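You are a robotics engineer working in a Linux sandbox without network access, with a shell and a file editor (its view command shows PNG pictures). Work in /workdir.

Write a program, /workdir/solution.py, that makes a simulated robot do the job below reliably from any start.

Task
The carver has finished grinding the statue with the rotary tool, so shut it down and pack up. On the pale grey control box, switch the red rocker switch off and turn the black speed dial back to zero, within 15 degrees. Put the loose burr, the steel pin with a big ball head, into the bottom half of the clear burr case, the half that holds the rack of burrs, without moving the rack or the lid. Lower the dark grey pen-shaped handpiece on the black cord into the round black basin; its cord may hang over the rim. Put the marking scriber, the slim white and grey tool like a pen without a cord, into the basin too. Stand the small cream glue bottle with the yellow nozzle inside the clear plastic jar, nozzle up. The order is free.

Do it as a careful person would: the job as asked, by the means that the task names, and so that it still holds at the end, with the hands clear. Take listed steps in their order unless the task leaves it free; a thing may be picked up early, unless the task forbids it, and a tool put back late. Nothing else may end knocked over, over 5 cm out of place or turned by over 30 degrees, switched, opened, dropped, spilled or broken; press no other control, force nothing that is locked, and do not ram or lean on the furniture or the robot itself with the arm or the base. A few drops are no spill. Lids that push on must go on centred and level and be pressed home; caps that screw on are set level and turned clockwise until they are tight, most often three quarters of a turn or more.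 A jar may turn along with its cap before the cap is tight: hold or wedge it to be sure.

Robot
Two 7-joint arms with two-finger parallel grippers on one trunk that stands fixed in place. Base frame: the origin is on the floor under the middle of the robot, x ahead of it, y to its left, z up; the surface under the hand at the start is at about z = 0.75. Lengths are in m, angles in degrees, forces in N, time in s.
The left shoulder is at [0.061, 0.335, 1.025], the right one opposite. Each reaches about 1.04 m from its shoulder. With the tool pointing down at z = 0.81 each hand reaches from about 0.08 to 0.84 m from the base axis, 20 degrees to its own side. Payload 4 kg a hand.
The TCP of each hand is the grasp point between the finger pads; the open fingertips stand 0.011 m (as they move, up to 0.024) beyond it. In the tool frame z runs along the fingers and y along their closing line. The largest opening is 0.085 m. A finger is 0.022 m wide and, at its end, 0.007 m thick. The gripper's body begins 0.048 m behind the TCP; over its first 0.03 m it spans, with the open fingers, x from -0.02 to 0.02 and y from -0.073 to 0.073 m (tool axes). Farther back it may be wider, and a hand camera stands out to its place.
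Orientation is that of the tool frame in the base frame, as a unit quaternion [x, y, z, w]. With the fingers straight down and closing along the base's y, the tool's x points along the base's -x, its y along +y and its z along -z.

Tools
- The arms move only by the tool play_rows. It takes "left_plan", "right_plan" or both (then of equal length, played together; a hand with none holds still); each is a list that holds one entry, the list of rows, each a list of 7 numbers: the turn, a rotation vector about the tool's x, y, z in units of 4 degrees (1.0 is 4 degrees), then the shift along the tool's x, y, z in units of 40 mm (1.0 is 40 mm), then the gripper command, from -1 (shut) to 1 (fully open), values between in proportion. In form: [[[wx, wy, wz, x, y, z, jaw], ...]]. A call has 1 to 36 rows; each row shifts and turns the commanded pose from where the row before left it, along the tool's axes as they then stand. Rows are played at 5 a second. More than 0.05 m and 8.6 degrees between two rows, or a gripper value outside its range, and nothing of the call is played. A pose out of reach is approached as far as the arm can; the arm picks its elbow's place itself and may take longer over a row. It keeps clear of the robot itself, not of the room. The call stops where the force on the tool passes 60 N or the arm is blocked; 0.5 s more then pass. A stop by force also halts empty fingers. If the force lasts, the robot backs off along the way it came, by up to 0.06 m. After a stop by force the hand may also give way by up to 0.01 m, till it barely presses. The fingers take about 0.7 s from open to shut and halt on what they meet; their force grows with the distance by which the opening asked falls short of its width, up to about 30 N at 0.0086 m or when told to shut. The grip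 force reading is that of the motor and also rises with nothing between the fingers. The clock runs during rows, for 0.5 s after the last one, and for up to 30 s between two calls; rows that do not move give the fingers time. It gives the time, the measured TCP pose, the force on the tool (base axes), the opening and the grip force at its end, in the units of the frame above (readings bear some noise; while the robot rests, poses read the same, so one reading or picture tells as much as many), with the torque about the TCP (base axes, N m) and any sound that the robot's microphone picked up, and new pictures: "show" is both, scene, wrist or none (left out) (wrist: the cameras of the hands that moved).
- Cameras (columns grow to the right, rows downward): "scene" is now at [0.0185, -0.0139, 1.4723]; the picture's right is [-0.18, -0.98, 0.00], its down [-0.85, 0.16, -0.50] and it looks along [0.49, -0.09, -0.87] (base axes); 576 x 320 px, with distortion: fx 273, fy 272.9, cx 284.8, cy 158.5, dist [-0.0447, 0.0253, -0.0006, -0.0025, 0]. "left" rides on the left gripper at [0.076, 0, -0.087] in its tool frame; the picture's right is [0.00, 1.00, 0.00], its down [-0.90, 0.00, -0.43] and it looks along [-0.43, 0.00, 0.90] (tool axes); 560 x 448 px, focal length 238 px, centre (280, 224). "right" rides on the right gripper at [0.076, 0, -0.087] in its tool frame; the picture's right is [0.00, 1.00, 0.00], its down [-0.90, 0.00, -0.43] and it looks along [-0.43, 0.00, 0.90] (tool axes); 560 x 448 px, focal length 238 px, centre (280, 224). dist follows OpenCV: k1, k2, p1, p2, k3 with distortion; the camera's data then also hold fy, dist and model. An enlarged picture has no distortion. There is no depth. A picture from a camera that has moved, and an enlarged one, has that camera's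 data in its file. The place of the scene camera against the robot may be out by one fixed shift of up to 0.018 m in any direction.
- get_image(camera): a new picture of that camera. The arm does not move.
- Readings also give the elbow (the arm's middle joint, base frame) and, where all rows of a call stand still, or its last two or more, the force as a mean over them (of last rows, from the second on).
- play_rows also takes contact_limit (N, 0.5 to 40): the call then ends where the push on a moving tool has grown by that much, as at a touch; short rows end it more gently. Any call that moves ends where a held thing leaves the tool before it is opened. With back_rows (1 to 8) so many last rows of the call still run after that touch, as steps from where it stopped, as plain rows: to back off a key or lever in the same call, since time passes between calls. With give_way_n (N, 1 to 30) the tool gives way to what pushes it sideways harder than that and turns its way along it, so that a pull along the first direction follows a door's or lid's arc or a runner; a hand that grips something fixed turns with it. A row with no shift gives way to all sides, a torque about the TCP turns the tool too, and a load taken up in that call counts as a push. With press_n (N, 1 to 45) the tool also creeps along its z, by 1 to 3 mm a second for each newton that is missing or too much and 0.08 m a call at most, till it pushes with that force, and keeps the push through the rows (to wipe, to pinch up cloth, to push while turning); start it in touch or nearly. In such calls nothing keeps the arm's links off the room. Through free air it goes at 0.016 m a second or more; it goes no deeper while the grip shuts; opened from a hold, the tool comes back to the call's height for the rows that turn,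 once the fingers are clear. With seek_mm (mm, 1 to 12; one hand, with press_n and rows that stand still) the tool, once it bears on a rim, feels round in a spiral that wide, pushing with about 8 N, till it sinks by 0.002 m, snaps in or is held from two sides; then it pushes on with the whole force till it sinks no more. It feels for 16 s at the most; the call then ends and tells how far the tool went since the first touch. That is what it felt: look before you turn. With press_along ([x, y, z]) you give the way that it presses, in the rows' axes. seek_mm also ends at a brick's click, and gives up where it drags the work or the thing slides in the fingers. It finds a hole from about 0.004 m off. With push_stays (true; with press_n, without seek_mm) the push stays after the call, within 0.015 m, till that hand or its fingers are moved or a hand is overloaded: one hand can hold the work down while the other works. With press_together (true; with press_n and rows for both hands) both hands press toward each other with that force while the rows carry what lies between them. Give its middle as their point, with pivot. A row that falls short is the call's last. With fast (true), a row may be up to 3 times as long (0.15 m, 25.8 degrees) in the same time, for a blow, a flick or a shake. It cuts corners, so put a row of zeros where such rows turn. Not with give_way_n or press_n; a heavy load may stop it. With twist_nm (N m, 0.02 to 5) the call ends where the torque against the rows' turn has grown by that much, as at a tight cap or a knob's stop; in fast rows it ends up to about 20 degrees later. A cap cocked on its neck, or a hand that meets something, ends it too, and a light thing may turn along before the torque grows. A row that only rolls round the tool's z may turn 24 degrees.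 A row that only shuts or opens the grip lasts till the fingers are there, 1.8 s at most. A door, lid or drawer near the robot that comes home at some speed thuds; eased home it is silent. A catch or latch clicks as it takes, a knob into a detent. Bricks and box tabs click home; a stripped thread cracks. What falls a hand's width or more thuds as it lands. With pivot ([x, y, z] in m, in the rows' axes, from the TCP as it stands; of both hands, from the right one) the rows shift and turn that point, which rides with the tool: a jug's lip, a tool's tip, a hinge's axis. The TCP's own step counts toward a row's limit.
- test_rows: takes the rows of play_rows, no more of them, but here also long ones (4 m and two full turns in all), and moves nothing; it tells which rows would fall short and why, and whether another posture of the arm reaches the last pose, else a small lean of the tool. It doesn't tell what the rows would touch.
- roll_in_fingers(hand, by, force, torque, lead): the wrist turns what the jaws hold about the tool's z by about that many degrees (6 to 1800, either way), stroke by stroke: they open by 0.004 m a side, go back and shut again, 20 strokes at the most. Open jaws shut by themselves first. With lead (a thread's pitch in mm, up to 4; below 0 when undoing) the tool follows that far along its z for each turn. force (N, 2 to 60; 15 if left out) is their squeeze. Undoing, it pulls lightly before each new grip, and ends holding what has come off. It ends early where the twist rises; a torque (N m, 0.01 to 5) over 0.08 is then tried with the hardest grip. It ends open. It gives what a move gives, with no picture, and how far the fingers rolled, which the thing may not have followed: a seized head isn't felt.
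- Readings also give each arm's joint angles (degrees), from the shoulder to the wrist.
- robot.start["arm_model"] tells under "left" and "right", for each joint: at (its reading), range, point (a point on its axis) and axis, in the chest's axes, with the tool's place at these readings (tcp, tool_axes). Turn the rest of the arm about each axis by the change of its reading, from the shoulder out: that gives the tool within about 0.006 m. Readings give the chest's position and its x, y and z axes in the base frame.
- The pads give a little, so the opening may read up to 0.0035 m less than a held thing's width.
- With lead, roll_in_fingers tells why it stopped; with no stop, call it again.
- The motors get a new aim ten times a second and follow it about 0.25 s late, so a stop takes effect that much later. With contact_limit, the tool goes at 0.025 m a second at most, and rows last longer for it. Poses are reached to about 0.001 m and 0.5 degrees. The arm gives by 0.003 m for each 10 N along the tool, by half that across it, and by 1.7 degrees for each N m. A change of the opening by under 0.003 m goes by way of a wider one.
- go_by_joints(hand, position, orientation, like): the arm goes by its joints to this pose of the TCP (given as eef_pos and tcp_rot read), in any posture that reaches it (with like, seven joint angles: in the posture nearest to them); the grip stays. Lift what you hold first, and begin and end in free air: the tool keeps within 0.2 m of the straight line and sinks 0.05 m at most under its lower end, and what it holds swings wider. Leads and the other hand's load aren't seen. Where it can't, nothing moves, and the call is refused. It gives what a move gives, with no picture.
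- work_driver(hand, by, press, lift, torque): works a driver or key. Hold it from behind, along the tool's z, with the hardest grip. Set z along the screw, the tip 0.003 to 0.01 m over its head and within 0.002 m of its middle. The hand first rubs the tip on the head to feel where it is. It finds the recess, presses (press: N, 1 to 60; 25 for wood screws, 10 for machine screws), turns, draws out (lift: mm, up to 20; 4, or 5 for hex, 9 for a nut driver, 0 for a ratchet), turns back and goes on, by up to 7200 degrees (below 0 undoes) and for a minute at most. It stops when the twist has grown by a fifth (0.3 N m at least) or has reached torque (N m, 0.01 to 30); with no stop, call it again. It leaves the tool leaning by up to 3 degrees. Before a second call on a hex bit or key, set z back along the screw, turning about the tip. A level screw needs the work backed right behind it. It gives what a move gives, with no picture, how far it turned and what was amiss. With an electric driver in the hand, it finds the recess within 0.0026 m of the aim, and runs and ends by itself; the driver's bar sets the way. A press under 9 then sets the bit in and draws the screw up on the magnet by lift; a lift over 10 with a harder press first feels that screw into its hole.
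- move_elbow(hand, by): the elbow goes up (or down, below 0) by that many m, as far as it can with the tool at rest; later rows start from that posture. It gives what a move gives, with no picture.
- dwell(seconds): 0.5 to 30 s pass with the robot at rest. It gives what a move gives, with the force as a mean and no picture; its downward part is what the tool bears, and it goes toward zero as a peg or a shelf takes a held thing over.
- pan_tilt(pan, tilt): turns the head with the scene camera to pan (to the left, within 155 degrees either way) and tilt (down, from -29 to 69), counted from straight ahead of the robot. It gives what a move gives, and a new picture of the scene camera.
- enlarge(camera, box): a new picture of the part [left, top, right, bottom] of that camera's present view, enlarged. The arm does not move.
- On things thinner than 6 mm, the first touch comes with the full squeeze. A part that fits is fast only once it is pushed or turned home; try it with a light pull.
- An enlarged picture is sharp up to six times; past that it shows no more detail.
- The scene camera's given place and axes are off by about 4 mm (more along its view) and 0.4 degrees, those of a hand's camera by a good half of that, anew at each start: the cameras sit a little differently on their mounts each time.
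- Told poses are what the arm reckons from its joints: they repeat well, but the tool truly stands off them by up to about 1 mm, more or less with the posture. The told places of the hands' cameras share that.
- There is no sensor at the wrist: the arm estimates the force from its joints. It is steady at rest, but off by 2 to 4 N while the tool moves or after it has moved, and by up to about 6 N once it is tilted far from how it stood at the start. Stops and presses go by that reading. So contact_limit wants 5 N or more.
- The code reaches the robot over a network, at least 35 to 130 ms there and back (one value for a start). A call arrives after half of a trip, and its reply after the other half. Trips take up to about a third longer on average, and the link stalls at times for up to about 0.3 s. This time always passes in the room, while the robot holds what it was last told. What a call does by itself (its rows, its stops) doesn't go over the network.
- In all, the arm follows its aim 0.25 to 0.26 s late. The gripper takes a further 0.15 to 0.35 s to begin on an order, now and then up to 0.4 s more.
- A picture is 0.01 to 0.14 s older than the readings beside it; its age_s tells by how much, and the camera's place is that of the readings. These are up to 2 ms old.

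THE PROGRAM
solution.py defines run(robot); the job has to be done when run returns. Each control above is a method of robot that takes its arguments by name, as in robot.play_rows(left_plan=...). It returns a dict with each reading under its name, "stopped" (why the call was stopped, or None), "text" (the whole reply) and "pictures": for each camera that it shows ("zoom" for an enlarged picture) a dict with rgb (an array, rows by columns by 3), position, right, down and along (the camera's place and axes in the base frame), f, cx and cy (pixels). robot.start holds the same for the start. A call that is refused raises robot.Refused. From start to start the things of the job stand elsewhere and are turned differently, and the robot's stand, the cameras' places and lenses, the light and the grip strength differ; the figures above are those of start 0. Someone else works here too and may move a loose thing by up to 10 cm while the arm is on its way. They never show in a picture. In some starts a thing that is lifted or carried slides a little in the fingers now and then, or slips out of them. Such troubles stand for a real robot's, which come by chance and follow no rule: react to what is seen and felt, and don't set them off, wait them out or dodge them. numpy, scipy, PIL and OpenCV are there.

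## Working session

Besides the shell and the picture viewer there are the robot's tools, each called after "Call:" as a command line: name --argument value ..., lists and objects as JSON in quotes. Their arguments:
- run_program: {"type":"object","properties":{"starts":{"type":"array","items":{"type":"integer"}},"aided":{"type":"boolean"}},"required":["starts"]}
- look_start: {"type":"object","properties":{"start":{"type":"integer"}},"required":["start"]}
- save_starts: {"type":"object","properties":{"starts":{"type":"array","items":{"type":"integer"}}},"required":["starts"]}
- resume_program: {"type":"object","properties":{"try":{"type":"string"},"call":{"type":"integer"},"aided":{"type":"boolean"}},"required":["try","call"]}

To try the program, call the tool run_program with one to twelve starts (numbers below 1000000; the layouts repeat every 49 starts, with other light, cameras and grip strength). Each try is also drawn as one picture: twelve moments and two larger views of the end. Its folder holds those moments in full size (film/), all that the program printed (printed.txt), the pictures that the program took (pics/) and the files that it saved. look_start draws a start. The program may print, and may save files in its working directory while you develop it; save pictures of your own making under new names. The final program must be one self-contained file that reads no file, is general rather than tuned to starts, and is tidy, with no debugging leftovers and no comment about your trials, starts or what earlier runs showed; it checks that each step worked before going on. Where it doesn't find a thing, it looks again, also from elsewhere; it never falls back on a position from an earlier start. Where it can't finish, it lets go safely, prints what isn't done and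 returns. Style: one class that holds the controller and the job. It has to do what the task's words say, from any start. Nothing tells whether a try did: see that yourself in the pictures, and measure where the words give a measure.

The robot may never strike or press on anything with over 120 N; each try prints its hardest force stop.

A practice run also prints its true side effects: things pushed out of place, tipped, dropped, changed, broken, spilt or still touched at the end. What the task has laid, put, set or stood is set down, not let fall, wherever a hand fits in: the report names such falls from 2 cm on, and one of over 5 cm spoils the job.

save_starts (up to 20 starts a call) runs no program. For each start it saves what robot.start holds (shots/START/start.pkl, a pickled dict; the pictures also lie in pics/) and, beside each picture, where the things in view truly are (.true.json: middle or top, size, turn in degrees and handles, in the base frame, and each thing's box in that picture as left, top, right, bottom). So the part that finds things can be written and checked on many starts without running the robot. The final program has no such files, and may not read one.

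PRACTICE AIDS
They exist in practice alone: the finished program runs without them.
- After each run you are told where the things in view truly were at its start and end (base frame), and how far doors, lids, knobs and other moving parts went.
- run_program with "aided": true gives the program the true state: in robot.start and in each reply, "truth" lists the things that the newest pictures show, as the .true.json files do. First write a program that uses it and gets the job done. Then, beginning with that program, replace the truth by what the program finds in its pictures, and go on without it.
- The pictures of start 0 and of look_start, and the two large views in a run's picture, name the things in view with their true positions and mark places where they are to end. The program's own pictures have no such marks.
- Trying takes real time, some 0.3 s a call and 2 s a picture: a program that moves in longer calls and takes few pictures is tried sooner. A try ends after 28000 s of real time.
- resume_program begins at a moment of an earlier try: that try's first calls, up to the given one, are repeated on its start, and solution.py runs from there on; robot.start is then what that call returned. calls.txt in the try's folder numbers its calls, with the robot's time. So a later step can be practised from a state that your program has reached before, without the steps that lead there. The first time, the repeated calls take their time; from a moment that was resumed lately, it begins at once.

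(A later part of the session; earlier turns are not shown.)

```bash
cd /workdir; sed -n 1,330p src/50_job.py
```

```text
# ---------------------------------------------------------------- the job

# Places from which to search the bench: hand, TCP, lean away from the robot. The first two of each
# hand take in most of it.
LOOKOUTS = [("right", (0.36, -0.25, 1.05), 0), ("right", (0.66, -0.28, 1.03), 25),
            ("left", (0.38, 0.28, 1.08), 0), ("left", (0.60, 0.22, 1.06), 10),
            ("right", (0.44, -0.42, 1.02), 0), ("left", (0.40, 0.06, 1.06), 0),
            ("left", (0.36, 0.50, 1.05), 0), ("right", (0.52, -0.12, 1.04), 10),
            ("right", (0.34, -0.55, 1.05), 0), ("left", (0.56, 0.36, 1.10), 0)]
FIRST_LOOKOUT = {"case": 0, "burr": 0, "control box": 1, "basin": 2, "jar": 2, "bottle": 2,
                 "fallen bottle": 2, "scriber": 3, "handpiece": 3}
PARKED = {"left": np.array([0.36, 0.50, 1.07]), "right": np.array([0.36, -0.56, 1.07])}
ELBOW_UP = [-35.0, 8.0, 0.0, 93.0, 0.0, 80.0, 35.0]  # about the joint angles of either parked arm
CRUISE = 0.155  # how high over the bench an empty hand travels
SKIM = 0.022  # how high a load is lifted at first, and how high the burr is carried where the way is free
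ATTEMPTS = 10
TOO_DEAR = 20  # the cost from which a plan is given up
OUT_OF_REACH = "out of reach"


class PackUp:
    """Drives the two arms through the job and checks each step. Mishaps raise RuntimeError."""

    def __init__(self, robot):
        self.robot = robot
        self.readings = dict(robot.start)
        self.opening = {hand: FULL_OPENING for hand in SHOULDER}
        self.finger_fit = {hand: -600 * (CAMERA_SHIFTS ** 2).sum(1) for hand in SHOULDER}
        self.loads = {}  # by hand: what it holds, the grip, the grasp, the width and the tool's pose at the pick
        self.places = {}
        self.last_seen = {name: LOOKOUTS[number][1] for name, number in FIRST_LOOKOUT.items()}
        self.hints = {}  # by thing: a place that deserves a close look
        self.vain_searches = 0
        self.let_go = set()  # things that have left the fingers and may be in their containers
        self.trying = None  # the thing and the grasp of the pick that is under way
        self.refused = {name: [] for name in CHORES}  # grasps that have failed on a thing as it lies
        self.litter = {"case": 0.0, "basin": 0.0}
        self.presses = 0
        self.setting = 0.0

    # ------------------------------------------------------------ moving

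    def pose(self, hand):
        return (np.array(self.readings[hand + "_eef_pos"], float),
                Rotation.from_quat(self.readings[hand + "_tcp_rot"]).as_matrix())

    def width(self, hand):
        return self.readings[hand + "_grip_width"]

    def play(self, hand, poses, **options):
        """Leads the tool through the poses, one row each; tells why it didn't get to the last, if it didn't."""
        jaw = float(np.clip(2 * self.opening[hand] / FULL_OPENING - 1, -1, 1))
        for first in range(0, len(poses), 36):
            rows, (position, R) = [], self.pose(hand)
            for target, turned in poses[first:first + 36]:
                spin = np.degrees(Rotation.from_matrix(R.T @ turned).as_rotvec())
                rows.append([*map(float, spin / 4), *map(float, (target - position) @ R / 0.04), jaw])
                position, R = target, turned
            reply = self.robot.play_rows(**{hand + "_plan": [rows]}, **options)
            self.readings.update(reply)
            if reply["stopped"]:
                return reply["stopped"]
            if np.linalg.norm(self.pose(hand)[0] - position) > 0.01 or turn_between(self.pose(hand)[1], R) > 6:
                return OUT_OF_REACH
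        return None

    def path(self, hand, corners, step):
        """Poses along straight stretches, turning the way that keeps the last joint off its stop."""
        position, R = self.pose(hand)
        yaw, lean = yaw_and_lean(R)
        roll = self.readings[hand + "_joint angles"][6] * (1 if hand == "right" else -1)
        easy = bearing_of_wrist(hand, (position, R)) + 180 + roll
        yaw, poses = easy + wrapped(yaw - easy), []
        for target, turned in corners:
            target = within_reach(hand, target, turned)
            new_yaw, new_lean = yaw_and_lean(turned)
            easy = bearing_of_wrist(hand, (target, turned)) + 180
            near = abs(wrapped(new_yaw - yaw)) < 20
            new_yaw = yaw + wrapped(new_yaw - yaw) if near else easy + wrapped(new_yaw - easy)
            angle = np.hypot(new_yaw - yaw, np.degrees(np.linalg.norm(new_lean - lean)))
            count = int(np.ceil(max(np.linalg.norm(target - position) / step, angle / 7, 1e-6)))
            for part in np.arange(1, count + 1) / count:
                R = Rotation.from_rotvec(lean + part * (new_lean - lean)).as_matrix() @ leaning(yaw + part * (new_yaw - yaw))
                place = within_reach(hand, position + part * (target - position), R)
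                before = poses[-1][0] if poses else self.pose(hand)[0]
                pieces = int(np.linalg.norm(place - before) / 0.048) + 1
                poses += [(before + (place - before) * k / pieces, R) for k in range(1, pieces + 1)]
            position, yaw, lean = target, new_yaw, new_lean
        return poses

    def move(self, hand, *corners, step=0.04, **options):
        """Moves along straight stretches; tells why it was stopped, if it was. Out of reach, it turns back."""
        start, poses = self.pose(hand), self.path(hand, corners, step)
        stopped = self.play(hand, poses + poses[-1:], **options)
        self.check_hold(hand)
        if stopped == OUT_OF_REACH:
            position, R = self.pose(hand)
            reached = np.argmin([np.linalg.norm(p - position) + turn_between(turned, R) / 300 for p, turned in poses])
            self.play(hand, self.path(hand, poses[:reached][::-1] + [start], step))
            raise RuntimeError(f"the {hand} arm can't get there")
        return stopped

    def shift(self, hand, offset, **options):
        position, R = self.pose(hand)
        return self.move(hand, (position + offset, R), **options)

    def safe_height(self, hand, R, carry=None):
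        """The TCP height at which a hand and its load pass over the things on the bench, or `carry` over it."""
        lowest = lowest_point(R, self.width(hand))
        if hand not in self.loads:
            return BENCH + CRUISE - lowest
        name, grasp = self.loads[hand]["name"], self.loads[hand]["grasp"]
        underside = (BULK[name] * [1, 1, 0] - grasp[0]) @ grasp[1] @ R.T
        return BENCH + (carry or CHORES[name]["carry"]) - min(lowest, underside[:, 2].min())

    def follow(self, hand, corners):
        if self.move(hand, *corners, step=0.025 if hand in self.loads else 0.04):
            raise RuntimeError(f"the {hand} arm was stopped on its way")

    def travel(self, hand, goal):
        """Goes to a pose over the top of the things on the bench."""
        here = self.pose(hand)
        height = max(self.safe_height(hand, R) for _, R in (here, goal))
        corners = [(np.append(position[:2], max(position[2], height)), R) for position, R in (here, goal)]
        if apart(here[0], goal[0]) < 0.03 and turn_between(here[1], goal[1]) < 20:
            corners = []
        self.follow(hand, corners + [goal])

    def low_way(self, hand, goal):
        """Corners of a way that keeps the load low by going round things: here, beside a pose, over it."""
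        load, here = self.loads[hand], self.pose(hand)
        obstacles = self.bulk(load["name"])
        tree = cKDTree(obstacles)
        options = []
        for carry, distance, bearing in itertools.product((SKIM, 0.045, 0.085), (0.05, 0.09, 0.14), range(0, 360, 15)):
            beside = goal[0] + distance * unit(bearing)
            toward_edge = max(min(here[0][0], goal[0][0], 0.27) - beside[0], 0)
            options.append((60 * carry + 5 * (apart(here[0], beside) + distance) + 40 * toward_edge, carry, beside))
        best = (np.inf, None)
        for cost, carry, beside in sorted(options, key=lambda option: option[0]):
            if cost > best[0]:
                break
            corners = [(np.append(position[:2], self.safe_height(hand, R, carry)), R)
                       for position, R in (here, (beside, goal[1]), goal)]
            poses = tuple(map(np.array, zip(*self.path(hand, corners, 0.01))))
            positions, R = compose(poses, inverse(load["grasp"]))
            body = positions[:, None] + BULK[load["name"]] @ np.swapaxes(R, 1, 2)
            gap = np.minimum(tree.query(body)[0], body[..., 2] - BENCH).min()
            over_lid = apart(positions, compose(self.places["case"], (LID, np.eye(3)))[0]).min() < 0.06
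            cost += (crowding(poses, self.width(hand), obstacles, 0.008).max() + strain(hand, poses).max()
                     + (max(0.011 - gap, 0) / 0.002) ** 2 + over_lid + 40 * (body[..., 2].max(0).min() - BENCH - carry))
            if cost < best[0]:
                best = cost, corners
        return best[1]

    def feel_toward(self, hand, goal, step, limit=6):
        """Creeps toward a pose until something resists twice over; tells how far short it ended."""
        short = np.inf
        for _ in range(4):
            stopped = self.move(hand, goal, step=step, contact_limit=limit)
            before, short = short, np.linalg.norm(self.pose(hand)[0] - goal[0])
            if not stopped or short < 0.002 or before - short < 0.002:
                break
        return short

    def set_opening(self, hand, opening):
        self.opening[hand] = opening
        self.play(hand, [self.pose(hand)] * 2)

    def check_hold(self, hand):
        load = self.loads.get(hand)
        if load and (self.width(hand) < 0.001 or abs(self.width(hand) - load["width"]) > 0.005):
            raise RuntimeError(f"the {load['name']} has slipped")

    def park(self, hand):
        """Takes a hand out of the other's way and brings its elbow back up."""
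        if apart(self.pose(hand)[0], PARKED[hand]) > 0.02:
            self.travel(hand, (PARKED[hand], leaning(180)))
            if abs(self.readings[hand + "_joint angles"][2]) > 45:
                with contextlib.suppress(self.robot.Refused):
                    self.readings.update(self.robot.go_by_joints(
                        hand=hand, position=PARKED[hand].tolist(), orientation=[1, 0, 0, 0], like=ELBOW_UP))

    def make_room(self, hand):
        self.park("left" if hand == "right" else "right")

    # ------------------------------------------------------------ seeing

    def view_of(self, hand, picture):
        """A picture with the camera's place corrected by where it has seen the fingertips."""
        shift = CAMERA_SHIFTS[np.argmax(self.finger_fit[hand])]
        position = picture["position"] + shift @ np.array([picture["right"], picture["down"], picture["along"]])
        return make_view({**picture, "position": position}, self.pose(hand), self.width(hand))

    def look(self, hand):
        reply = self.robot.get_image(camera=hand)
        self.readings.update(reply)
        picture = reply["pictures"][hand]
        if hand not in self.loads and self.width(hand) > 0.01:
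            self.finger_fit[hand] += fingertip_fit(make_view(picture), self.pose(hand), self.width(hand))
        return self.view_of(hand, picture)

    def close_up(self, hand, view, points):
        """An enlargement of the part of a view that shows the points."""
        columns, rows = project(view, points)
        height, width = view["rgb"].shape[:2]
        half = np.clip(max(np.ptp(columns), np.ptp(rows) * width / height) * 0.62 + 8, width / 12, width / 2)
        if half > 0.36 * width or "enlarged" in view:
            return view
        half = np.array([half, half * height / width])
        middle = np.clip([(columns.min() + columns.max()) / 2, (rows.min() + rows.max()) / 2], half, [width, height] - half)
        reply = self.robot.enlarge(camera=hand, box=[int(round(v)) for v in (*(middle - half), *(middle + half))])
        return self.view_of(hand, {**reply["pictures"]["zoom"], "enlarged": True})

    def spot(self, hand, view, name, centre, radius):
        """Seeks a thing round a place in a view; gives its pose and the picture that shows it, or None.

        Less evidence will do for a thing that is just where it was seen before."""
        shape, known = SHAPES[name], self.places.get(name)
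        rough = candidates(view, shape, centre, radius, 5) + ([(np.append(known[0][:2], centre[2]), known[1])] if known else [])
        for pose, score in sorted((best_fit(view, shape, pose) for pose in rough), key=lambda fit: -fit[1])[:3]:
            mark = shape["mark"] - (0.08 if known and is_near(shape, pose, known, 0.006) else 0)
            if score > mark - 0.08:
                points = np.vstack([clue["rows"][:, :3] for clue in shape["clues"]])
                closer = self.close_up(hand, view, pose[0] + points @ pose[1].T)
                pose, score = best_fit(closer, shape, pose)
                if score > mark:
                    return pose, closer
                if apart(pose[0], self.last_seen[name]) < 0.2:
                    self.hints.setdefault(name, pose[0])
        return None

    def search(self, hand, pose, names):
        """Looks down from a pose and notes the places of those of the things that it shows."""
        self.make_room(hand)
        self.opening[hand] = FULL_OPENING
        self.travel(hand, pose)
        view = self.look(hand)
        for name in names:
            below = np.append(view["position"][:2], BENCH)
            found = self.spot(hand, view, name, below, min(0.8 * (view["position"][2] - BENCH), 0.32))
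            if found:
                self.places[name] = found[0]

    def survey(self):
        for number in (2, 3, 0, 1):
            hand, position, lean = LOOKOUTS[number]
            names = [name for name, first in FIRST_LOOKOUT.items() if first == number and name != "fallen bottle"]
            self.search(hand, (np.array(position), leaning(180, lean)), names)

    def find(self, *names):
        """Searches until one of the things is seen: close up on a hint, else from the lookouts. Gives its name."""
        lookouts = sorted(LOOKOUTS, key=lambda lookout: apart(lookout[1], self.last_seen[names[0]]))
        while not any(name in self.places for name in names):
            hinted = [name for name in names if name in self.hints]
            if hinted:
                point = np.append(self.hints.pop(hinted[0])[:2], BENCH)
                hand = "left" if point[1] > -0.05 else "right"
                self.search(hand, vantage(hand, point, 0.28, 180, -UP), names)
                self.hints = {name: hint for name, hint in self.hints.items() if name not in names}
            elif lookouts:
                hand, position, lean = lookouts.pop(0)
                self.search(hand, (np.array(position), leaning(180, lean)), names)
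            else:
                self.vain_searches += 1
                raise RuntimeError(f"the {names[0]} can't be found")
        return next(name for name in names if name in self.places)

    def forget(self, name):
        if name in self.places:
            self.last_seen[name] = self.hints[name] = self.places.pop(name)[0]

    def spot_again(self, hand, name, radius=0.13):
        """Takes a new look at a thing from where the hand is; gives the picture, or None if it's gone."""
        centre = np.append(self.places[name][0][:2], BENCH)
        found = self.spot(hand, self.look(hand), name, centre, radius)
        if found:
            self.places[name] = found[0]
        return found and found[1]

    def look_down_on(self, hand, name, yaw=180, sight=-UP):
        """Brings the camera over a thing, higher each time that it isn't seen there; gives the picture."""
        self.make_room(hand)
        for distance in max(0.25, 2.3 * SHAPES[name]["size"]) + np.array([0, 0.06, 0.12, 0.06]):
            centre = self.places[name][0]
            position, R = vantage(hand, centre, distance, yaw, sight)
            rise = max(self.safe_height(hand, R) - position[2], 0)
            self.travel(hand, (position + rise * sight / sight[2], R))
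            view = self.spot_again(hand, name)
            if view and apart(self.places[name][0], centre) < 0.03:
                return view
        self.forget(name)
        raise RuntimeError(f"the {name} isn't where it was")

    # ------------------------------------------------------------ the control box

    def inspect_box(self, back):
        """Looks at the control box from `back` in front of its dial, or else from near there."""
        self.find("control box")
        self.make_room("right")
        for offset in ([-back, 0.01, 0.22], [-back - 0.02, 0.05, 0.25], [-back, -0.05, 0.25]):
            self.travel("right", compose(self.places["control box"], (np.array(offset), leaning(180, 25))))
            view = self.spot_again("right", "control box")
            if view:
                return view
        self.forget("control box")
        raise RuntimeError("the control box isn't where it was")

    def is_off(self):
        """Looks whether the display has gone dark, once the rocker has been pressed."""
        if not self.presses:
            return False
        self.inspect_box(0.19)
        position, R = self.places["control box"]
        panel = position + PANEL @ R.T
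        return display_is_dark(self.close_up("right", self.look("right"), panel), panel)

    def press_rocker(self):
        """Presses the rocker's near end down with the edge of the shut fingertips."""
        self.opening["right"] = 0.0
        self.inspect_box(0.07)
        options = []
        for lean in (15, 25, 35):
            R = leaning(180, lean)
            tip = ROCKER + [-0.008, 0, 0] - R @ np.array([-0.010, 0, 0.0235])
            options.append(compose(self.places["control box"], (tip, R)))
        position, R = min(options, key=lambda pose: strain("right", pose) + abs(pose[1][2, 2] + 0.9))
        self.move("right", (position + 0.06 * UP, R), (position + 0.025 * UP, R))
        self.move("right", (position, R), step=0.002, contact_limit=min(12 + 3 * self.presses, 21))
        self.presses += 1
```

```bash
cd /workdir; sed -n 330,600p src/50_job.py
```

```text
        self.presses += 1
        self.shift("right", 0.05 * UP)

    def is_at_zero(self):
        self.opening["right"] = 0.055
        self.inspect_box(0.07)
        box_pose = self.places["control box"]
        view = self.close_up("right", self.look("right"), box_pose[0] + disc((0, 0, DIAL_TOP), 0.022))
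        self.setting = (DIAL_ZERO - pointer_heading(view, box_pose) + 45) % 360 - 45
        return abs(self.setting) < 7

    def turn_dial(self):
        """Turns the dial counter-clockwise by its setting, stroke by stroke, or until it meets its stop."""
        def stroke(lean, middle):
            R = leaning(180 + middle + swings, lean, middle + swings)
            pads = (DIAL_GRIP + 0.0002 * max(lean - 25, 0)) * UP
            return compose(self.places["control box"], (pads - 0.014 * R[:, :, 2], R))

        angle = abs(self.setting) + 3
        count = int(np.ceil(angle / 60))
        swings = np.linspace(-0.5, 0.5, int(angle / count / 3) + 2) * angle / count
        choice = min(itertools.product((20, 25, 30, 35), (0, -10, 10, -20, 20)),
                     key=lambda option: strain("right", stroke(*option)).max() + 0.01 * option[0])
        poses = list(zip(*stroke(*choice)))
        position, R = poses[0]
        for _ in range(count):
            self.move("right", (position + 0.04 * UP, R))
            if self.feel_toward("right", (position, R), 0.006, limit=8) > 0.005:
                raise RuntimeError("the fingers didn't get round the dial")
            self.set_opening("right", 0.03)
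            if not 0.033 < self.width("right") < 0.042:
                raise RuntimeError("the fingers missed the dial")
            at_stop = self.play("right", poses[1:], twist_nm=0.4)
            self.set_opening("right", 0.055)
            self.shift("right", 0.04 * UP)
            if at_stop:
                return

    # ------------------------------------------------------------ packing

    def bulk(self, *left_out):
        points = [position + BULK[name] @ R.T for name, (position, R) in self.places.items() if name not in left_out]
        return np.vstack(points + [np.empty((0, 3))])

    def rests(self, name):
        job = CHORES[name]
        place = self.places[job["target"]]
        cord = heading_of(self.places.get("control box", (place[0] + unit(0),))[0] - place[0])
        return free_rests(job, job["rests"](place, cord), self.bulk(name, job["target"]))

    def plan_grasp(self, name):
        """The hand, the grip and the grasp with which to take a thing."""
        rests, obstacles = self.rests(name), self.bulk(name)
        usual = LOOKOUTS[FIRST_LOOKOUT[name]][0]
        best = (TOO_DEAR, None)
        for hold, hand in itertools.product(CHORES[name]["grips"], sorted(SHOULDER, key=lambda hand: hand != usual)):
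            penalty = float(hand != usual)
            cost, grasp = best_grasp(hand, hold, self.places[name], rests, obstacles, self.refused[name], best[0] - penalty)
            if grasp:
                best = cost + penalty, (hand, hold, grasp)
        if not best[1]:
            raise RuntimeError(f"the {name} can't be got at")
        return best[1]

    def plan_rest(self, hand):
        load = self.loads[hand]
        cost, pose = best_rest(hand, load["hold"], load["grasp"], self.rests(load["name"]), self.bulk(load["name"]))
        if cost > TOO_DEAR:
            raise RuntimeError(f"the {load['name']} can't be set down out of this grasp")
        return pose

    def hover_over(self, name):
        """Brings an open hand over a thing until a fresh look shows it there; gives the plan."""
        for _ in range(4):
            hand, hold, grasp = self.plan_grasp(name)
            self.trying = name, grasp
            expected = self.places[name]
            position, R = compose(expected, grasp)
            self.make_room(hand)
            self.opening[hand] = hold["opening"]
            self.travel(hand, (position - 0.12 * R[:, 2], R))
            looks_down = (R @ normalised(0.14 * UP - CAMERA))[2] < -0.6
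            if not (looks_down and self.spot_again(hand, name)):
                self.look_down_on(hand, name, yaw_and_lean(R)[0])
            if is_near(SHAPES[name], self.places[name], expected, 0.008):
                return hand, hold, grasp
        raise RuntimeError(f"the {name} keeps moving")

    def pick(self, name):
        """Takes a thing off the bench; gives the hand that holds it."""
        hand, hold, grasp = self.hover_over(name)
        position, R = compose(self.places[name], grasp)
        self.travel(hand, (position - 0.09 * R[:, 2], R))
        self.feel_toward(hand, (position - 0.012 * R[:, 2], R), 0.008)
        self.feel_toward(hand, (position - hold["touch"] * UP, R), 0.003, limit=5)
        if self.pose(hand)[0][2] > position[2] + 0.0055:
            raise RuntimeError(f"something is in the way of taking the {name}")
        growth = fingertips(np.mean(hold["widths"])) - fingertips(hold["opening"])
        if hold["touch"] and growth > 0.001:
            self.shift(hand, (growth - 0.001) * UP)
        self.set_opening(hand, 0.0)
        if not hold["widths"][0] < self.width(hand) < hold["widths"][1]:
            raise RuntimeError(f"the fingers missed the {name}")
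        self.loads[hand] = {"name": name, "hold": hold, "width": self.width(hand), "origin": self.pose(hand),
                            "grasp": centred(compose(inverse(self.places[name]), self.pose(hand)))}
        self.shift(hand, SKIM * UP, step=0.01)
        return hand

    def lower(self, hand, goal):
        """Lowers the load to a pose from above, and on until it rests; tells how far short of the pose it ended."""
        position, R = goal
        height = max(self.safe_height(hand, R) - position[2], 0.05)
        self.travel(hand, (position + height * UP, R))
        self.feel_toward(hand, (position + 0.02 * UP, R), 0.008)
        self.feel_toward(hand, (position - 0.015 * UP, R), 0.003, limit=5)
        return self.pose(hand)[0][2] - position[2]

    def skim_into_case(self, hand):
        """Carries the burr just over the bench into its case; tells how far short of its place it ended."""
        self.follow(hand, self.low_way(hand, self.plan_rest(hand))[:2])
        if not self.spot(hand, self.look(hand), "case", self.places["case"][0], 0.004):
            self.look_down_on(hand, "case", yaw_and_lean(self.pose(hand)[1])[0])
        goal = self.plan_rest(hand)
        self.follow(hand, self.low_way(hand, goal))
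        return self.feel_toward(hand, goal, 0.004, limit=5)

    def release(self, hand):
        """Opens the fingers a little and notes where the load now lies."""
        load = self.loads.pop(hand)
        self.places[load["name"]] = compose(self.pose(hand), inverse(load["grasp"]))
        self.set_opening(hand, load["hold"]["release"])

    def set_down(self, hand):
        """Carries the load to its place, lowers it until it rests and lets go."""
        name = self.loads[hand]["name"]
        job = CHORES[name]
        for _ in range(2):
            if name == "burr":
                short, way_out = self.skim_into_case(hand), -self.pose(hand)[1][:, 2]
            else:
                if job["target"] != name:
                    self.look_down_on(hand, job["target"], yaw_and_lean(self.plan_rest(hand)[1])[0])
                short, way_out = self.lower(hand, self.plan_rest(hand)), UP
            if short < job["leeway"]:
                self.release(hand)
            position, R = self.pose(hand)
            clear = position + 0.02 * way_out
            self.move(hand, (clear, R), (clear + max(0.08 - short, 0) * UP, R), step=0.012)
            if hand not in self.loads:
                self.trying, self.refused[name] = None, []
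                return
        raise RuntimeError(f"something is in the way of setting the {name} down")

    def stow(self, name):
        """Takes a thing to its container; a fallen bottle is only stood up on the bench."""
        self.find(CHORES[name]["target"])
        if name in self.let_go:
            self.forget(name)
        if name == "bottle" and self.find(name, "fallen bottle") != name:
            self.set_down(self.pick("fallen bottle"))
            self.forget("fallen bottle")
            return
        self.places.pop("fallen bottle", None)
        self.find(name)
        self.set_down(self.pick(name))
        self.let_go.add(name)

    def is_stowed(self, name):
        """Looks into the thing's container; the first look only shows how it is without the thing."""
        target, hand = CHORES[name]["target"], LOOKOUTS[FIRST_LOOKOUT[name]][0]
        self.find(target)
        self.opening[hand] = 0.06
        under_rack = -0.35 * self.places[target][1][:, 1] * (target == "case")
        view = self.look_down_on(hand, target, sight=normalised(under_rack - UP))
        place = self.places[target]
        if target == "jar":
            found = name in self.let_go and self.spot(hand, view, name, place[0] + FLOOR * UP, 0.025)
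            return bool(found) and apart(found[0][0], place[0]) < 0.025
        covered = litter(view, place, *FLOORS[target])
        if name not in self.let_go:
            self.litter[target] = covered
            return False
        found = target == "case" and self.spot(hand, view, name, place[0] + FLOOR * UP, 0.07)
        if found:
            ends = compose(inverse(place), found[0])
            return bool((np.abs(ends[0] + BULK[name] @ ends[1].T)[:, :2] < CASE_FLOOR).all())
        return covered > self.litter[target] + CHORES[name]["covers"]

    # ------------------------------------------------------------ mishaps and the whole job

    def put_back(self, hand):
        """Sets the load down where it was taken from."""
        load = self.loads[hand]
        load["width"] = self.width(hand)
        self.shift(hand, 0.03 * UP, step=0.015)
        self.lower(hand, load["origin"])
        self.release(hand)

    def recover(self):
        """Gets both hands empty and clear of the bench, and notes a grasp that has failed."""
        if self.trying:
            name, grasp = self.trying
            self.refused[name].append(grasp)
            self.trying = None
        for hand in SHOULDER:
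            if hand in self.loads and self.width(hand) > 0.001:
                with contextlib.suppress(RuntimeError, self.robot.Refused):
                    self.put_back(hand)
            if hand in self.loads:
                name = self.loads[hand]["name"]
                self.release(hand)
                self.forget(name)
                self.let_go.add(name)
                self.refused[name] = []
            if self.width(hand) > self.opening[hand] + 0.002:
                self.set_opening(hand, min(self.width(hand) + 0.012, FULL_OPENING))
            position, R = self.pose(hand)
            rise = self.safe_height(hand, R) - position[2]
            if rise > 0.005:
                self.shift(hand, rise * normalised(UP - R[:, 2]), step=0.015)

    def attempt(self, step):
        """Runs a step and gives its result, or None after clearing up a mishap."""
        try:
            return step()
        except (RuntimeError, self.robot.Refused) as mishap:
            print(f"Mishap: {mishap}.")
            with contextlib.suppress(RuntimeError, self.robot.Refused):
                self.recover()
        return None

    def see_to(self, is_done, do):
        """Repeats a step until a look shows it done; tells whether it is."""
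        self.vain_searches = 0
        for _ in range(ATTEMPTS):
            done = self.attempt(is_done)
            if done or self.vain_searches > 1:
                return bool(done)
            if done is not None:
                self.attempt(do)
        return bool(self.attempt(is_done))

    def run(self):
        steps = {"switch the control box off": (self.is_off, self.press_rocker),
                 "turn the dial to zero": (self.is_at_zero, self.turn_dial)}
        for name in ("burr", "scriber", "handpiece", "bottle"):
            steps[f"put the {name} into the {CHORES[name]['target']}"] = (
                functools.partial(self.is_stowed, name), functools.partial(self.stow, name))
        self.attempt(self.survey)
        left_over = [words for words, step in steps.items() if not self.see_to(*step)]
        for hand in SHOULDER:
            self.attempt(functools.partial(self.park, hand))
        print("Not done: " + "; ".join(left_over) + "." if left_over else "All done.")


def run(robot):
    PackUp(robot).run()
```

```bash
cd /workdir/runs/015_start15; ls; cut -c1-190 log.txt | grep -v 'get_image\|enlarge' | tail -120
```

```text
calls.txt
film
film.png
log.txt
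pics
printed.txt
seen.pkl
solution.py
  #117 t=211.8 l8 [0.3674, 0.0406, 0.9052] y0 l10 F[1.0, 0.7, -1.7] w0.0283 g23.5 q[6, 37, -64, 109, 50, 60, 87] 
  #118 t=216.1 l12 [0.3677, 0.0413, 0.8191] y0 l10 F[1.9, 0.5, 2.0] w0.0283 g24.4 q[12, 44, -55, 115, 63, 50, 75] 
  #119 t=217.9 l14 [0.3678, 0.0408, 0.8081] y0 l10 F[1.5, -0.1, 0.6] w0.0283 g23.3 q[13, 46, -54, 115, 64, 49, 74] stopped in row 7 (left hand): the force on the tool changed by as much as w
  #120 t=219.0 l10 [0.3679, 0.0406, 0.8082] y0 l10 F[0.7, -0.4, 1.4] w0.0283 g23.9 q[13, 46, -54, 115, 64, 49, 74] stopped in row 2 (left hand): the force on the tool changed by as much as w
<lower 0.010349707888472004
  #121 t=220.5 l2 [0.3676, 0.0406, 0.8077] y-0 l9 F[0.4, -0.6, 1.7] w0.0425 g0.1 q[13, 46, -54, 115, 64, 50, 75] 
  #122 t=222.8 l9 [0.3672, 0.04, 0.8977] y-0 l9 F[0.0, -0.8, 2.0] w0.0425 g0.1 q[6, 38, -64, 109, 50, 59, 87] 
>is_stowed handpiece [409s]
>look_down_on left basin [409s]
  #123 t=228.8 l27 [0.2976, 0.051, 0.9373] y165 l0 F[0.6, 0.1, 0.8] w0.0605 g0.0 q[26, 18, -30, 109, 11, 55, -46] 
  SPOT basin #124 [0.75 0.67 0.55 0.56 0.76 0.76] at [0.3401, 0.0394, 0.75] h0 cal [-1.2, -2.0, 0.0]
  LITTER 40.11
<is_stowed True
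>is_stowed bottle [419s]
>look_down_on left jar [419s]
  #125 t=231.5 l10 [0.3527, 0.3188, 0.9229] y180 l0 F[0.6, -0.8, 0.3] w0.0605 g0.1 q[-10, 8, -14, 124, 2, 48, -4] 
  SPOT jar #127 [0.93 0.93 z0.89] at [0.401, 0.3199, 0.75] h0 cal [-1.2, -2.0, 0.0]
<is_stowed False
>stow bottle [424s]
>pick bottle [424s]
>hover_over bottle [424s]
  PLAN left 0.04 0.1
  #128 t=233.6 l6 [0.2961, 0.2859, 0.9465] y165 l0 F[-0.2, -0.3, -0.3] w0.0403 g0.1 q[-8, -1, -18, 128, 0, 53, 5] 
  SPOT bottle #130 [0.82 0.81 z0.86] at [0.2985, 0.2876, 0.75] h0 cal [-1.2, -2.0, 0.0]
  #131 t=234.7 l2 [0.2986, 0.2872, 0.9166] y165 l0 F[0.3, 0.6, 0.1] w0.0403 g0.1 q[-8, 3, -18, 131, 1, 46, 4] 
  #132 t=238.6 l11 [0.2981, 0.287, 0.8386] y165 l0 F[0.8, 1.7, -0.1] w0.0403 g0.0 q[-5, 16, -18, 139, 11, 26, -7] 
  #133 t=240.3 l6 [0.2983, 0.2877, 0.827] y165 l0 F[1.7, 0.5, 0.6] w0.0403 g0.1 q[-4, 18, -17, 140, 13, 23, -9] 
  #134 t=241.9 l2 [0.2983, 0.2877, 0.8271] y165 l0 F[1.1, 0.8, 0.0] w0.0187 g23.3 q[-4, 18, -17, 140, 13, 23, -9] 
  #135 t=243.2 l4 [0.2985, 0.2875, 0.8488] y165 l0 F[1.0, -0.8, -0.5] w0.0187 g24.4 q[-7, 14, -19, 138, 10, 29, -5] 
<pick left
>set_down left [441s]
>look_down_on left jar 179.5986892100007 [441s]
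  #136 t=245.6 l9 [0.3543, 0.3209, 0.9467] y-180 l0 F[-0.2, -0.2, -1.2] w0.0187 g23.6 q[-14, 6, -17, 120, 2, 53, -5] 
  SPOT jar #138 [0.89 0.89 z0.89] at [0.4015, 0.3204, 0.75] h0 cal [-1.2, -2.0, 0.0]
>lower left [446s]
  #139 t=247.3 l5 [0.4018, 0.3207, 0.9473] y180 l0 F[-1.6, 1.2, 0.4] w0.0187 g23.7 q[-13, 12, -16, 113, 4, 55, -5] 
  #140 t=249.7 l6 [0.4017, 0.3203, 0.9029] y180 l0 F[-1.0, -0.9, -0.8] w0.0187 g23.5 q[-11, 17, -16, 117, 6, 47, -8] 
  DROP bottle at [0.402 0.32  0.903]
  #141 t=251.0 l4 [0.4009, 0.3203, 0.8735] y180 l0 F[0.2, 0.9, -1.3] w0.0307 g0.1 q[-12, 20, -17, 120, 8, 41, -10] 
  #142 t=252.6 l2 [0.401, 0.3201, 0.8735] y180 l0 F[0.6, 0.8, -1.1] w0.0019 g18.0 q[-12, 20, -17, 120, 8, 41, -10] 
!lower RuntimeError the bottle has slipped
!set_down RuntimeError the bottle has slipped
!stow RuntimeError the bottle has slipped
>recover [457s]
>put_back left [457s]
  #143 t=253.9 l4 [0.4016, 0.3202, 0.9037] y180 l0 F[-0.8, 0.4, 0.3] w0.0019 g17.5 q[-13, 17, -18, 117, 6, 47, -8] 
>lower left [460s]
  #144 t=256.2 l9 [0.298, 0.2876, 0.9468] y165 l0 F[-0.4, 1.3, 0.0] w0.0019 g17.7 q[-13, 0, -22, 128, 0, 53, 6] 
  #145 t=260.3 l14 [0.2981, 0.2877, 0.8691] y164 l0 F[0.8, -0.7, 1.6] w0.0019 g18.0 q[-9, 11, -22, 136, 7, 34, -2] stopped in row 11 (left hand): the force on the tool changed by as much as 
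  #146 t=261.2 l4 [0.2983, 0.2876, 0.8689] y164 l0 F[0.2, 0.3, 1.6] w0.0019 g17.7 q[-9, 11, -22, 136, 7, 34, -2] stopped in row 2 (left hand): the force on the tool changed by as much as was
  #147 t=262.3 l20 [0.2983, 0.2876, 0.8689] y164 l0 F[0.4, -0.2, 2.2] w0.0019 g18.1 q[-9, 11, -22, 136, 7, 34, -2] stopped in row 2 (left hand): the force on the tool changed by as much as w
  #148 t=263.3 l20 [0.2983, 0.2876, 0.8689] y164 l0 F[-0.6, -0.3, 0.9] w0.0019 g17.6 q[-9, 11, -22, 136, 7, 34, -2] stopped in row 2 (left hand): the force on the tool changed by as much as 
<lower 0.04180000000000006
  #149 t=264.6 l2 [0.2983, 0.2876, 0.8689] y164 l0 F[-0.6, -0.3, -0.1] w0.0259 g0.1 q[-9, 11, -22, 136, 7, 34, -2] 
  #150 t=266.2 l5 [0.2983, 0.2872, 0.9292] y164 l0 F[0.3, -0.1, 0.1] w0.0259 g0.2 q[-12, 2, -22, 130, 1, 49, 5] 
>is_stowed bottle [481s]
>look_down_on left jar [481s]
  #151 t=268.5 l6 [0.3547, 0.3214, 0.9284] y-180 l0 F[-0.6, 1.7, -0.1] w0.06 g0.2 q[-14, 8, -17, 122, 3, 49, -5] 
  SPOT jar #152 [0.13] NONE cal [-1.2, -2.0, 0.0]
  #153 t=269.9 l3 [0.3621, 0.3197, 0.9709] y-180 l0 F[0.7, 0.9, -0.5] w0.06 g0.0 q[-14, 5, -18, 116, 2, 59, -5] 
  SPOT jar #154 [0.12] NONE cal [-1.2, -2.0, 0.0]
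  #155 t=271.2 l3 [0.3703, 0.3207, 1.0305] y-180 l0 F[0.3, 0.9, 0.9] w0.06 g0.0 q[-15, 2, -17, 107, 1, 70, -2] 
  SPOT jar #156 [0.14] NONE cal [-1.2, -2.0, 0.0]
  #157 t=272.5 l3 [0.3617, 0.3196, 0.9705] y180 l0 F[0.8, 0.2, 1.1] w0.06 g0.0 q[-14, 5, -17, 116, 2, 58, -4] 
  SPOT jar #158 [0.14] NONE cal [-1.2, -2.0, 0.0]
!look_down_on RuntimeError the jar isn't where it was
!is_stowed RuntimeError the jar isn't where it was
>recover [494s]
>is_stowed bottle [494s]
  #159 t=273.7 l2 [0.3595, 0.3212, 0.9407] y180 l0 F[-0.6, 0.1, 0.7] w0.0847 g0.0 q[-14, 8, -16, 120, 3, 52, -4] 
  SPOT jar #160 [0.40 0.37 0.38] NONE cal [-1.2, -2.0, 0.0]
  #161 t=275.9 l7 [0.3794, 0.2792, 1.0804] y-180 l0 F[0.8, -0.8, -0.3] w0.0847 g0.0 q[-9, 3, -19, 98, 1, 80, -10] 
  SPOT jar #162 [0.39] NONE cal [-1.2, -2.0, 0.0]
  #163 t=278.5 l8 [0.5602, 0.36, 1.0995] y-180 l0 F[-0.7, -0.6, -0.5] w0.0847 g0.0 q[-13, 28, -16, 62, 7, 92, -2] 
  SPOT jar #164 [0.38 0.42 0.40 0.39 0.40] NONE cal [-1.2, -2.0, 0.0]
  #165 t=281.5 l10 [0.3606, 0.5009, 1.0496] y180 l0 F[0.6, -0.6, 0.7] w0.0847 g0.0 q[-38, 6, -9, 100, 1, 74, 29] 
  SPOT jar #166 [] NONE cal [-1.2, -2.0, 0.0]
  #167 t=285.0 l13 [0.5997, 0.2193, 1.0594] y180 l10 F[-2.0, 0.4, 0.6] w0.0847 g0.1 q[0, 28, -21, 70, 13, 74, -21] 
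  SPOT jar #168 [0.49 0.46 0.42 0.45 0.44] NONE cal [-1.2, -2.0, 0.0]
  #169 t=288.1 l10 [0.4003, 0.0599, 1.0607] y-180 l0 F[1.8, 0.3, -0.2] w0.0847 g0.1 q[21, 19, -25, 82, 8, 80, -46] 
  SPOT jar #170 [] NONE cal [-1.2, -2.0, 0.0]
  #171 t=292.0 l15 [0.3598, 0.5005, 1.0695] y-180 l0 F[0.5, -0.8, 0.7] w0.0847 g0.2 q[-26, 5, 4, 97, 0, 78, 30] 
  #172 t=296.2 r15 [0.5202, -0.1193, 1.039] y180 l10 F[0.7, 0.3, 0.6] w0.0847 g0.1 q[16, 22, -16, 81, 12, 69, -35] 
  SPOT jar #173 [0.40 0.36 0.36 0.39] NONE cal [0.4, -0.4, -1.5]
  #174 t=299.0 r9 [0.3601, -0.2509, 1.0493] y180 l0 F[1.5, 0.1, -0.9] w0.0847 g0.2 q[1, 1, -14, 105, 0, 74, -15] 
  SPOT jar #175 [0.40 0.37 0.39 0.35 0.36] NONE cal [0.4, -0.4, -1.5]
  #176 t=302.2 r11 [0.6603, -0.2793, 1.03] y-180 l25 F[-0.4, 0.0, -0.6] w0.0847 g0.0 q[-1, 25, -10, 83, 11, 48, -13] 
  SPOT jar #177 [0.39] NONE cal [2.8, -0.4, 0.0]
  #178 t=305.2 r10 [0.439, -0.4188, 1.0196] y180 l0 F[1.1, 0.3, -0.6] w0.0847 g0.1 q[-21, 13, -9, 97, 2, 70, 11] 
  SPOT jar #179 [0.40] NONE cal [2.8, -0.4, 0.0]
  #180 t=307.7 r8 [0.3409, -0.5511, 1.0507] y-180 l0 F[1.2, 0.6, 0.8] w0.0847 g0.1 q[-38, 7, 0, 98, 0, 75, 39] 
  SPOT jar #181 [0.43 0.39 0.34] NONE cal [2.8, -0.4, 0.0]
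!is_stowed RuntimeError the jar can't be found
>recover [548s]
>is_stowed bottle [548s]
  #182 t=309.1 r2 [0.3601, -0.5598, 1.0696] y-180 l0 F[0.9, 0.3, -0.3] w0.0847 g0.0 q[-37, 10, 0, 92, 0, 79, 38] 
  #183 t=311.5 l9 [0.3802, 0.2795, 1.0804] y180 l0 F[0.1, 0.7, 2.1] w0.0847 g0.0 q[-4, 2, -13, 98, 0, 80, -9] 
  SPOT jar #184 [0.42] NONE cal [-1.2, -2.0, 0.0]
  #185 t=314.1 l8 [0.5596, 0.3612, 1.0997] y-180 l0 F[-1.0, 1.0, -0.1] w0.0847 g0.0 q[-10, 27, -12, 62, 6, 92, 0] 
  SPOT jar #186 [0.41 0.41 0.38 0.40 0.39] NONE cal [-1.2, -2.0, 0.0]
  #187 t=317.1 l10 [0.3597, 0.4995, 1.0504] y-180 l0 F[-0.8, 1.8, -0.5] w0.0847 g0.1 q[-34, 6, -4, 100, 0, 74, 29] 
  SPOT jar #188 [] NONE cal [-1.2, -2.0, 0.0]
  #189 t=320.6 l13 [0.5998, 0.2196, 1.0599] y-180 l10 F[-0.5, 1.1, -0.9] w0.0847 g0.1 q[4, 27, -15, 70, 10, 74, -19] 
  SPOT jar #190 [0.47 0.44 0.42 0.47 0.44] NONE cal [-1.2, -2.0, 0.0]
  #191 t=323.7 l10 [0.3998, 0.0598, 1.06] y-180 l1 F[0.1, -0.1, 0.0] w0.0847 g0.2 q[23, 18, -22, 83, 7, 79, -45] 
  SPOT jar #192 [] NONE cal [-1.2, -2.0, 0.0]
  #193 t=327.7 l15 [0.3614, 0.5005, 1.0716] y180 l0 F[-0.3, -0.9, 0.4] w0.0847 g0.1 q[-22, 5, 8, 97, 0, 78, 30] 
  #194 t=331.2 r15 [0.5198, -0.1196, 1.0389] y180 l10 F[0.9, -0.2, 0.3] w0.0847 g0.0 q[13, 23, -22, 82, 14, 69, -37] 
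  SPOT jar #195 [0.37 0.38 0.39 0.35 0.37] NONE cal [2.4, -0.4, 0.0]
  #196 t=334.0 r9 [0.3605, -0.2513, 1.0506] y-180 l0 F[1.3, -0.1, 0.0] w0.0847 g0.0 q[-4, 2, -19, 104, 1, 74, -15] 
  SPOT jar #197 [0.41 0.38 0.40 0.36 0.42] NONE cal [2.4, -0.4, 0.0]
  #198 t=337.2 r11 [0.6605, -0.2803, 1.0297] y180 l25 F[-0.6, 0.0, -1.0] w0.0847 g0.1 q[-4, 26, -16, 83, 13, 48, -15] 
  SPOT jar #199 [0.40] NONE cal [3.2, -0.4, 0.0]
  #200 t=340.2 r10 [0.4393, -0.4197, 1.0199] y180 l0 F[1.8, -0.7, -0.4] w0.0847 g0.1 q[-25, 14, -14, 96, 3, 71, 10] 
  SPOT jar #201 [0.37] NONE cal [3.2, -0.4, 0.0]
  #202 t=342.6 r8 [0.34, -0.55, 1.0503] y-180 l0 F[1.4, 0.5, -0.6] w0.0847 g0.0 q[-42, 7, -5, 98, 1, 74, 38] 
  SPOT jar #203 [0.44] NONE cal [3.2, -0.4, 0.0]
!is_stowed RuntimeError the jar can't be found
>recover [601s]
  #204 t=344.0 r2 [0.3606, -0.5597, 1.0696] y-180 l0 F[0.7, 0.5, -0.2] w0.0847 g0.0 q[-42, 10, -5, 92, 1, 79, 37] 
```

```bash
cd /workdir; cat dev/debug.py; ls runs/015_start15/film | head -20
```

```text
# ---- DEV ONLY
import time as _t, pickle as _pk, traceback as _tb
_log = open('log.txt', 'w'); _T = {}; _seen = []; _t0 = _t.time()
_NAME={'control box':'speed dial','burr':'round burr','case':'burr case_top','handpiece':'rotary handpiece','scriber':'marking scriber','bottle':'glue bottle','fallen bottle':'glue bottle','jar':'plastic jar','basin':'black rubber basin_top'}
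def _p(*a): print(*a, file=_log, flush=True)
def _note(rep):
    for t in rep.get('truth') or []: _T[t['name'] + ('_top' if 'top' in t else '')] = t
class _Proxy:
    def __init__(s, r): s._r = r; s.start = r.start; s.Refused = r.Refused; s.n = 0; _note(r.start)
    def __getattr__(s, k):
        def f(**kw):
            rep = getattr(s._r, k)(**kw); s.n += 1; _note(rep)
            if k == 'play_rows':
                h = 'left' if 'left_plan' in kw else 'right'; R = Rotation.from_quat(rep[h+'_tcp_rot']).as_matrix(); y, l = yaw_and_lean(R)
                extra = [x for x in rep['text'].split('\n') if not x.startswith(('left_','right_','time_s','chest','head','left j','right j','stopped in'))]
                _p(f"  #{s.n} t={rep['time_s']} {h[0]}{len(kw[h+'_plan'][0])} {np.round(rep[h+'_eef_pos'],4).tolist()} y{y:.0f} l{np.degrees(np.linalg.norm(l)):.0f} F{rep[h+'_wrist_force']} w{rep[h+'_grip_width']} g{rep[h+'_grasp_force']} q{np.round(rep[h+'_joint angles']).astype(int).tolist()}", str(rep['stopped'] or '')[:130], *extra)
            else: _p(f"  #{s.n} {k} {kw}"[:100], rep.get('right_joint angles') if k=='go_by_joints' else '')
            return rep
        return f
def _wrap(name):
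    old = getattr(PackUp, name)
    def new(s, *a, **k):
        _p(f">{name}", *[x for x in a if isinstance(x, (str, int, float))], f"[{_t.time()-_t0:.0f}s]")
        try: r = old(s, *a, **k)
        except Exception as e:
            _p(f"!{name} {type(e).__name__} {e}"); raise
        if isinstance(r, (bool, float, str, np.bool_)): _p(f"<{name} {r}")
        return r
    setattr(PackUp, name, new)
for _n in [n for n in vars(PackUp) if not n.startswith('_') and n not in ('pose','width','play','path','move','shift','travel','check_hold','view_of','look','close_up','spot','bulk','rests','park','make_room','set_opening','run','search','plan_grasp','safe_height','plan_rest','attempt','see_to','find','forget','spot_again','inspect_box','feel_toward','release','follow','low_way') and callable(getattr(PackUp,n))]: _wrap(_n)
_old_fit = best_fit; _fits = []
def best_fit(view, shape, pose, *a, **k):
    r = _old_fit(view, shape, pose, *a, **k); _fits.append((view['f'] > 240, r[1], r[0])); return r
_old_spot = PackUp.spot
def _spot(s, hand, view, name, centre, radius, *a, **k):
    _fits.clear(); r = _old_spot(s, hand, view, name, centre, radius, *a, **k)
    t = _T.get(_NAME.get(name.split(' in ')[0])); c = np.array(t.get('centre', t.get('top'))) if t else None
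    txt = ' '.join(f"{'z' if z else ''}{sc:.2f}{'*' if t and apart(p[0], c) < 0.012 else ''}" for z, sc, p in _fits)
    _p(f"  SPOT {name} #{s.robot.n} [{txt}]", (f"at {np.round(r[0][0],4).tolist()} h{heading_of(r[0][1][:,0]):.0f}" + (f" err {np.round((r[0][0]-c)[:2]*1000,1).tolist()}" if t else '')) if r else 'NONE', 'cal', np.round(CAMERA_SHIFTS[s.finger_fit[hand].argmax()]*1000,1).tolist())
    _seen.append(dict(n=s.robot.n, name=name, hand=hand, tool=s.pose(hand), width=s.width(hand), held=s.loads.get(hand,{}).get('name'), centre=centre, radius=radius, found=r and r[0], truth=dict(_T), places=dict(s.places),
        pic={k: view[k] for k in ('rgb','position','right','down','along','f','cx','cy')}, zoom=r and {k: r[1][k] for k in ('rgb','position','right','down','along','f','cx','cy')}))
    return r
PackUp.spot = _spot
_old_litter = litter
def litter(*a):
    r = _old_litter(*a); _p(f"  LITTER {r*1e4:.2f}"); return r
_old_ph = pointer_heading
def pointer_heading(*a):
    r = _old_ph(*a); _p(f"  DIAL {(DIAL_ZERO - r + 45) % 360 - 45:.1f}"); return r
_old_bg = best_grasp
def best_grasp(hand, *a):
    r = _old_bg(hand, *a); r[1] and _p(f"  PLAN {hand} {a[0]['opening']} {r[0]:.1f}"); return r
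_run = run
def run(robot):
    try: _run(_Proxy(robot))
    except Exception:
        _p(_tb.format_exc()); print(_tb.format_exc()[-400:])
    _pk.dump(_seen, open('seen.pkl', 'wb'))
00_0s.png
01_21s.png
02_45s.png
03_62s.png
04_80s.png
05_106s.png
06_130s.png
07_168s.png
08_199s.png
09_235s.png
10_292s.png
11_344s.png
```

```bash
cd /workdir/runs/015_start4; cut -c1-150 log.txt | grep -v 'get_image\|enlarge' | awk '/is_stowed bottle/{f=1} f' | head -70
```

```text
>is_stowed bottle [454s]
>look_down_on left jar [454s]
  #139 t=251.8 l10 [0.3577, 0.3183, 0.923] y180 l0 F[2.1, 0.4, 0.1] w0.0605 g0.1 q[-13, 10, -17, 122, 3, 49, -6] 
  SPOT jar #141 [0.97 0.97 z0.98] at [0.4011, 0.3201, 0.75] h0 cal [0.4, 0.0, 3.0]
<is_stowed False
>stow bottle [459s]
>pick bottle [459s]
>hover_over bottle [459s]
  PLAN left 0.04 0.0
  #142 t=254.2 l8 [0.314, 0.2295, 0.9463] y150 l1 F[-0.2, -0.2, 1.1] w0.0405 g0.1 q[-4, 4, -27, 124, 3, 53, 5] 
  SPOT bottle #144 [0.86 0.86 z0.85] at [0.313, 0.2309, 0.75] h0 cal [0.8, 0.0, 3.0]
  #145 t=255.4 l2 [0.3123, 0.2306, 0.9171] y150 l0 F[-0.9, 0.1, 0.1] w0.0405 g0.1 q[-3, 8, -27, 127, 5, 47, 3] 
  #146 t=259.3 l11 [0.3129, 0.2309, 0.839] y150 l0 F[1.0, 1.3, -0.1] w0.0405 g0.1 q[0, 19, -25, 134, 16, 29, -9] 
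  #147 t=261.0 l6 [0.3136, 0.2311, 0.8267] y150 l0 F[0.7, 0.5, 0.8] w0.0405 g0.1 q[3, 21, -23, 135, 19, 26, -12] 
  #148 t=262.8 l2 [0.3136, 0.2311, 0.8268] y150 l0 F[0.9, 0.4, 0.9] w0.0187 g38.5 q[3, 21, -23, 135, 19, 26, -11] 
  #149 t=264.2 l4 [0.3137, 0.2309, 0.8481] y150 l0 F[1.8, 2.2, 0.0] w0.0187 g38.9 q[0, 18, -26, 133, 15, 31, -8] 
<pick left
>set_down left [476s]
>look_down_on left jar 179.84173205007775 [476s]
  #150 t=266.9 l11 [0.3544, 0.3206, 0.9462] y-180 l0 F[-1.1, 0.4, -1.2] w0.0187 g38.6 q[-16, 7, -19, 120, 2, 54, -5] 
  SPOT jar #152 [0.94 0.94 z0.95] at [0.4015, 0.3196, 0.75] h0 cal [0.8, 0.0, 3.0]
>lower left [484s]
  #153 t=268.2 l2 [0.3789, 0.3201, 0.9475] y180 l0 F[2.4, 0.6, 1.5] w0.0187 g39.2 q[-15, 10, -19, 116, 4, 54, -6] 
  DROP bottle at [0.379 0.32  0.948]
  #154 t=269.5 l4 [0.4011, 0.3189, 0.9469] y180 l0 F[2.5, 0.5, -0.9] w0.0303 g0.1 q[-14, 13, -19, 113, 5, 55, -7]  heard: thud
  #155 t=270.9 l2 [0.4022, 0.3191, 0.9469] y180 l0 F[1.7, 0.2, -0.2] w0.0 g31.7 q[-14, 13, -19, 113, 5, 55, -6] 
!lower RuntimeError the bottle has slipped
!set_down RuntimeError the bottle has slipped
!stow RuntimeError the bottle has slipped
>recover [490s]
  #156 t=272.4 l2 [0.4022, 0.3191, 0.9469] y180 l0 F[1.5, 0.2, 0.2] w0.0258 g0.0 q[-14, 13, -19, 113, 5, 55, -6] 
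>is_stowed bottle [492s]
>look_down_on left jar [492s]
  #157 t=274.6 l5 [0.3542, 0.3198, 0.9285] y-180 l0 F[1.3, 1.0, -1.0] w0.0598 g0.0 q[-15, 8, -19, 122, 4, 50, -7] 
  SPOT jar #159 [0.97 0.18 z0.94] at [0.4418, 0.3234, 0.75] h0 cal [0.4, 0.0, 3.0]
  #160 t=276.4 l5 [0.4033, 0.323, 0.9712] y180 l0 F[-1.0, 0.1, 0.8] w0.0598 g0.0 q[-14, 11, -18, 110, 4, 60, -5] 
  SPOT jar #162 [0.96 0.96 z0.98] at [0.4421, 0.3239, 0.75] h0 cal [0.4, 0.0, 3.0]
  SPOT bottle #162 [z0.96 z0.96] at [0.4548, 0.3224, 0.754] h0 cal [0.4, 0.0, 3.0]
<is_stowed True
  #163 t=279.0 l9 [0.3593, 0.4998, 1.0695] y-180 l0 F[1.3, 2.2, 1.3] w0.0598 g0.0 q[-34, 5, -5, 96, 0, 78, 29] 
```

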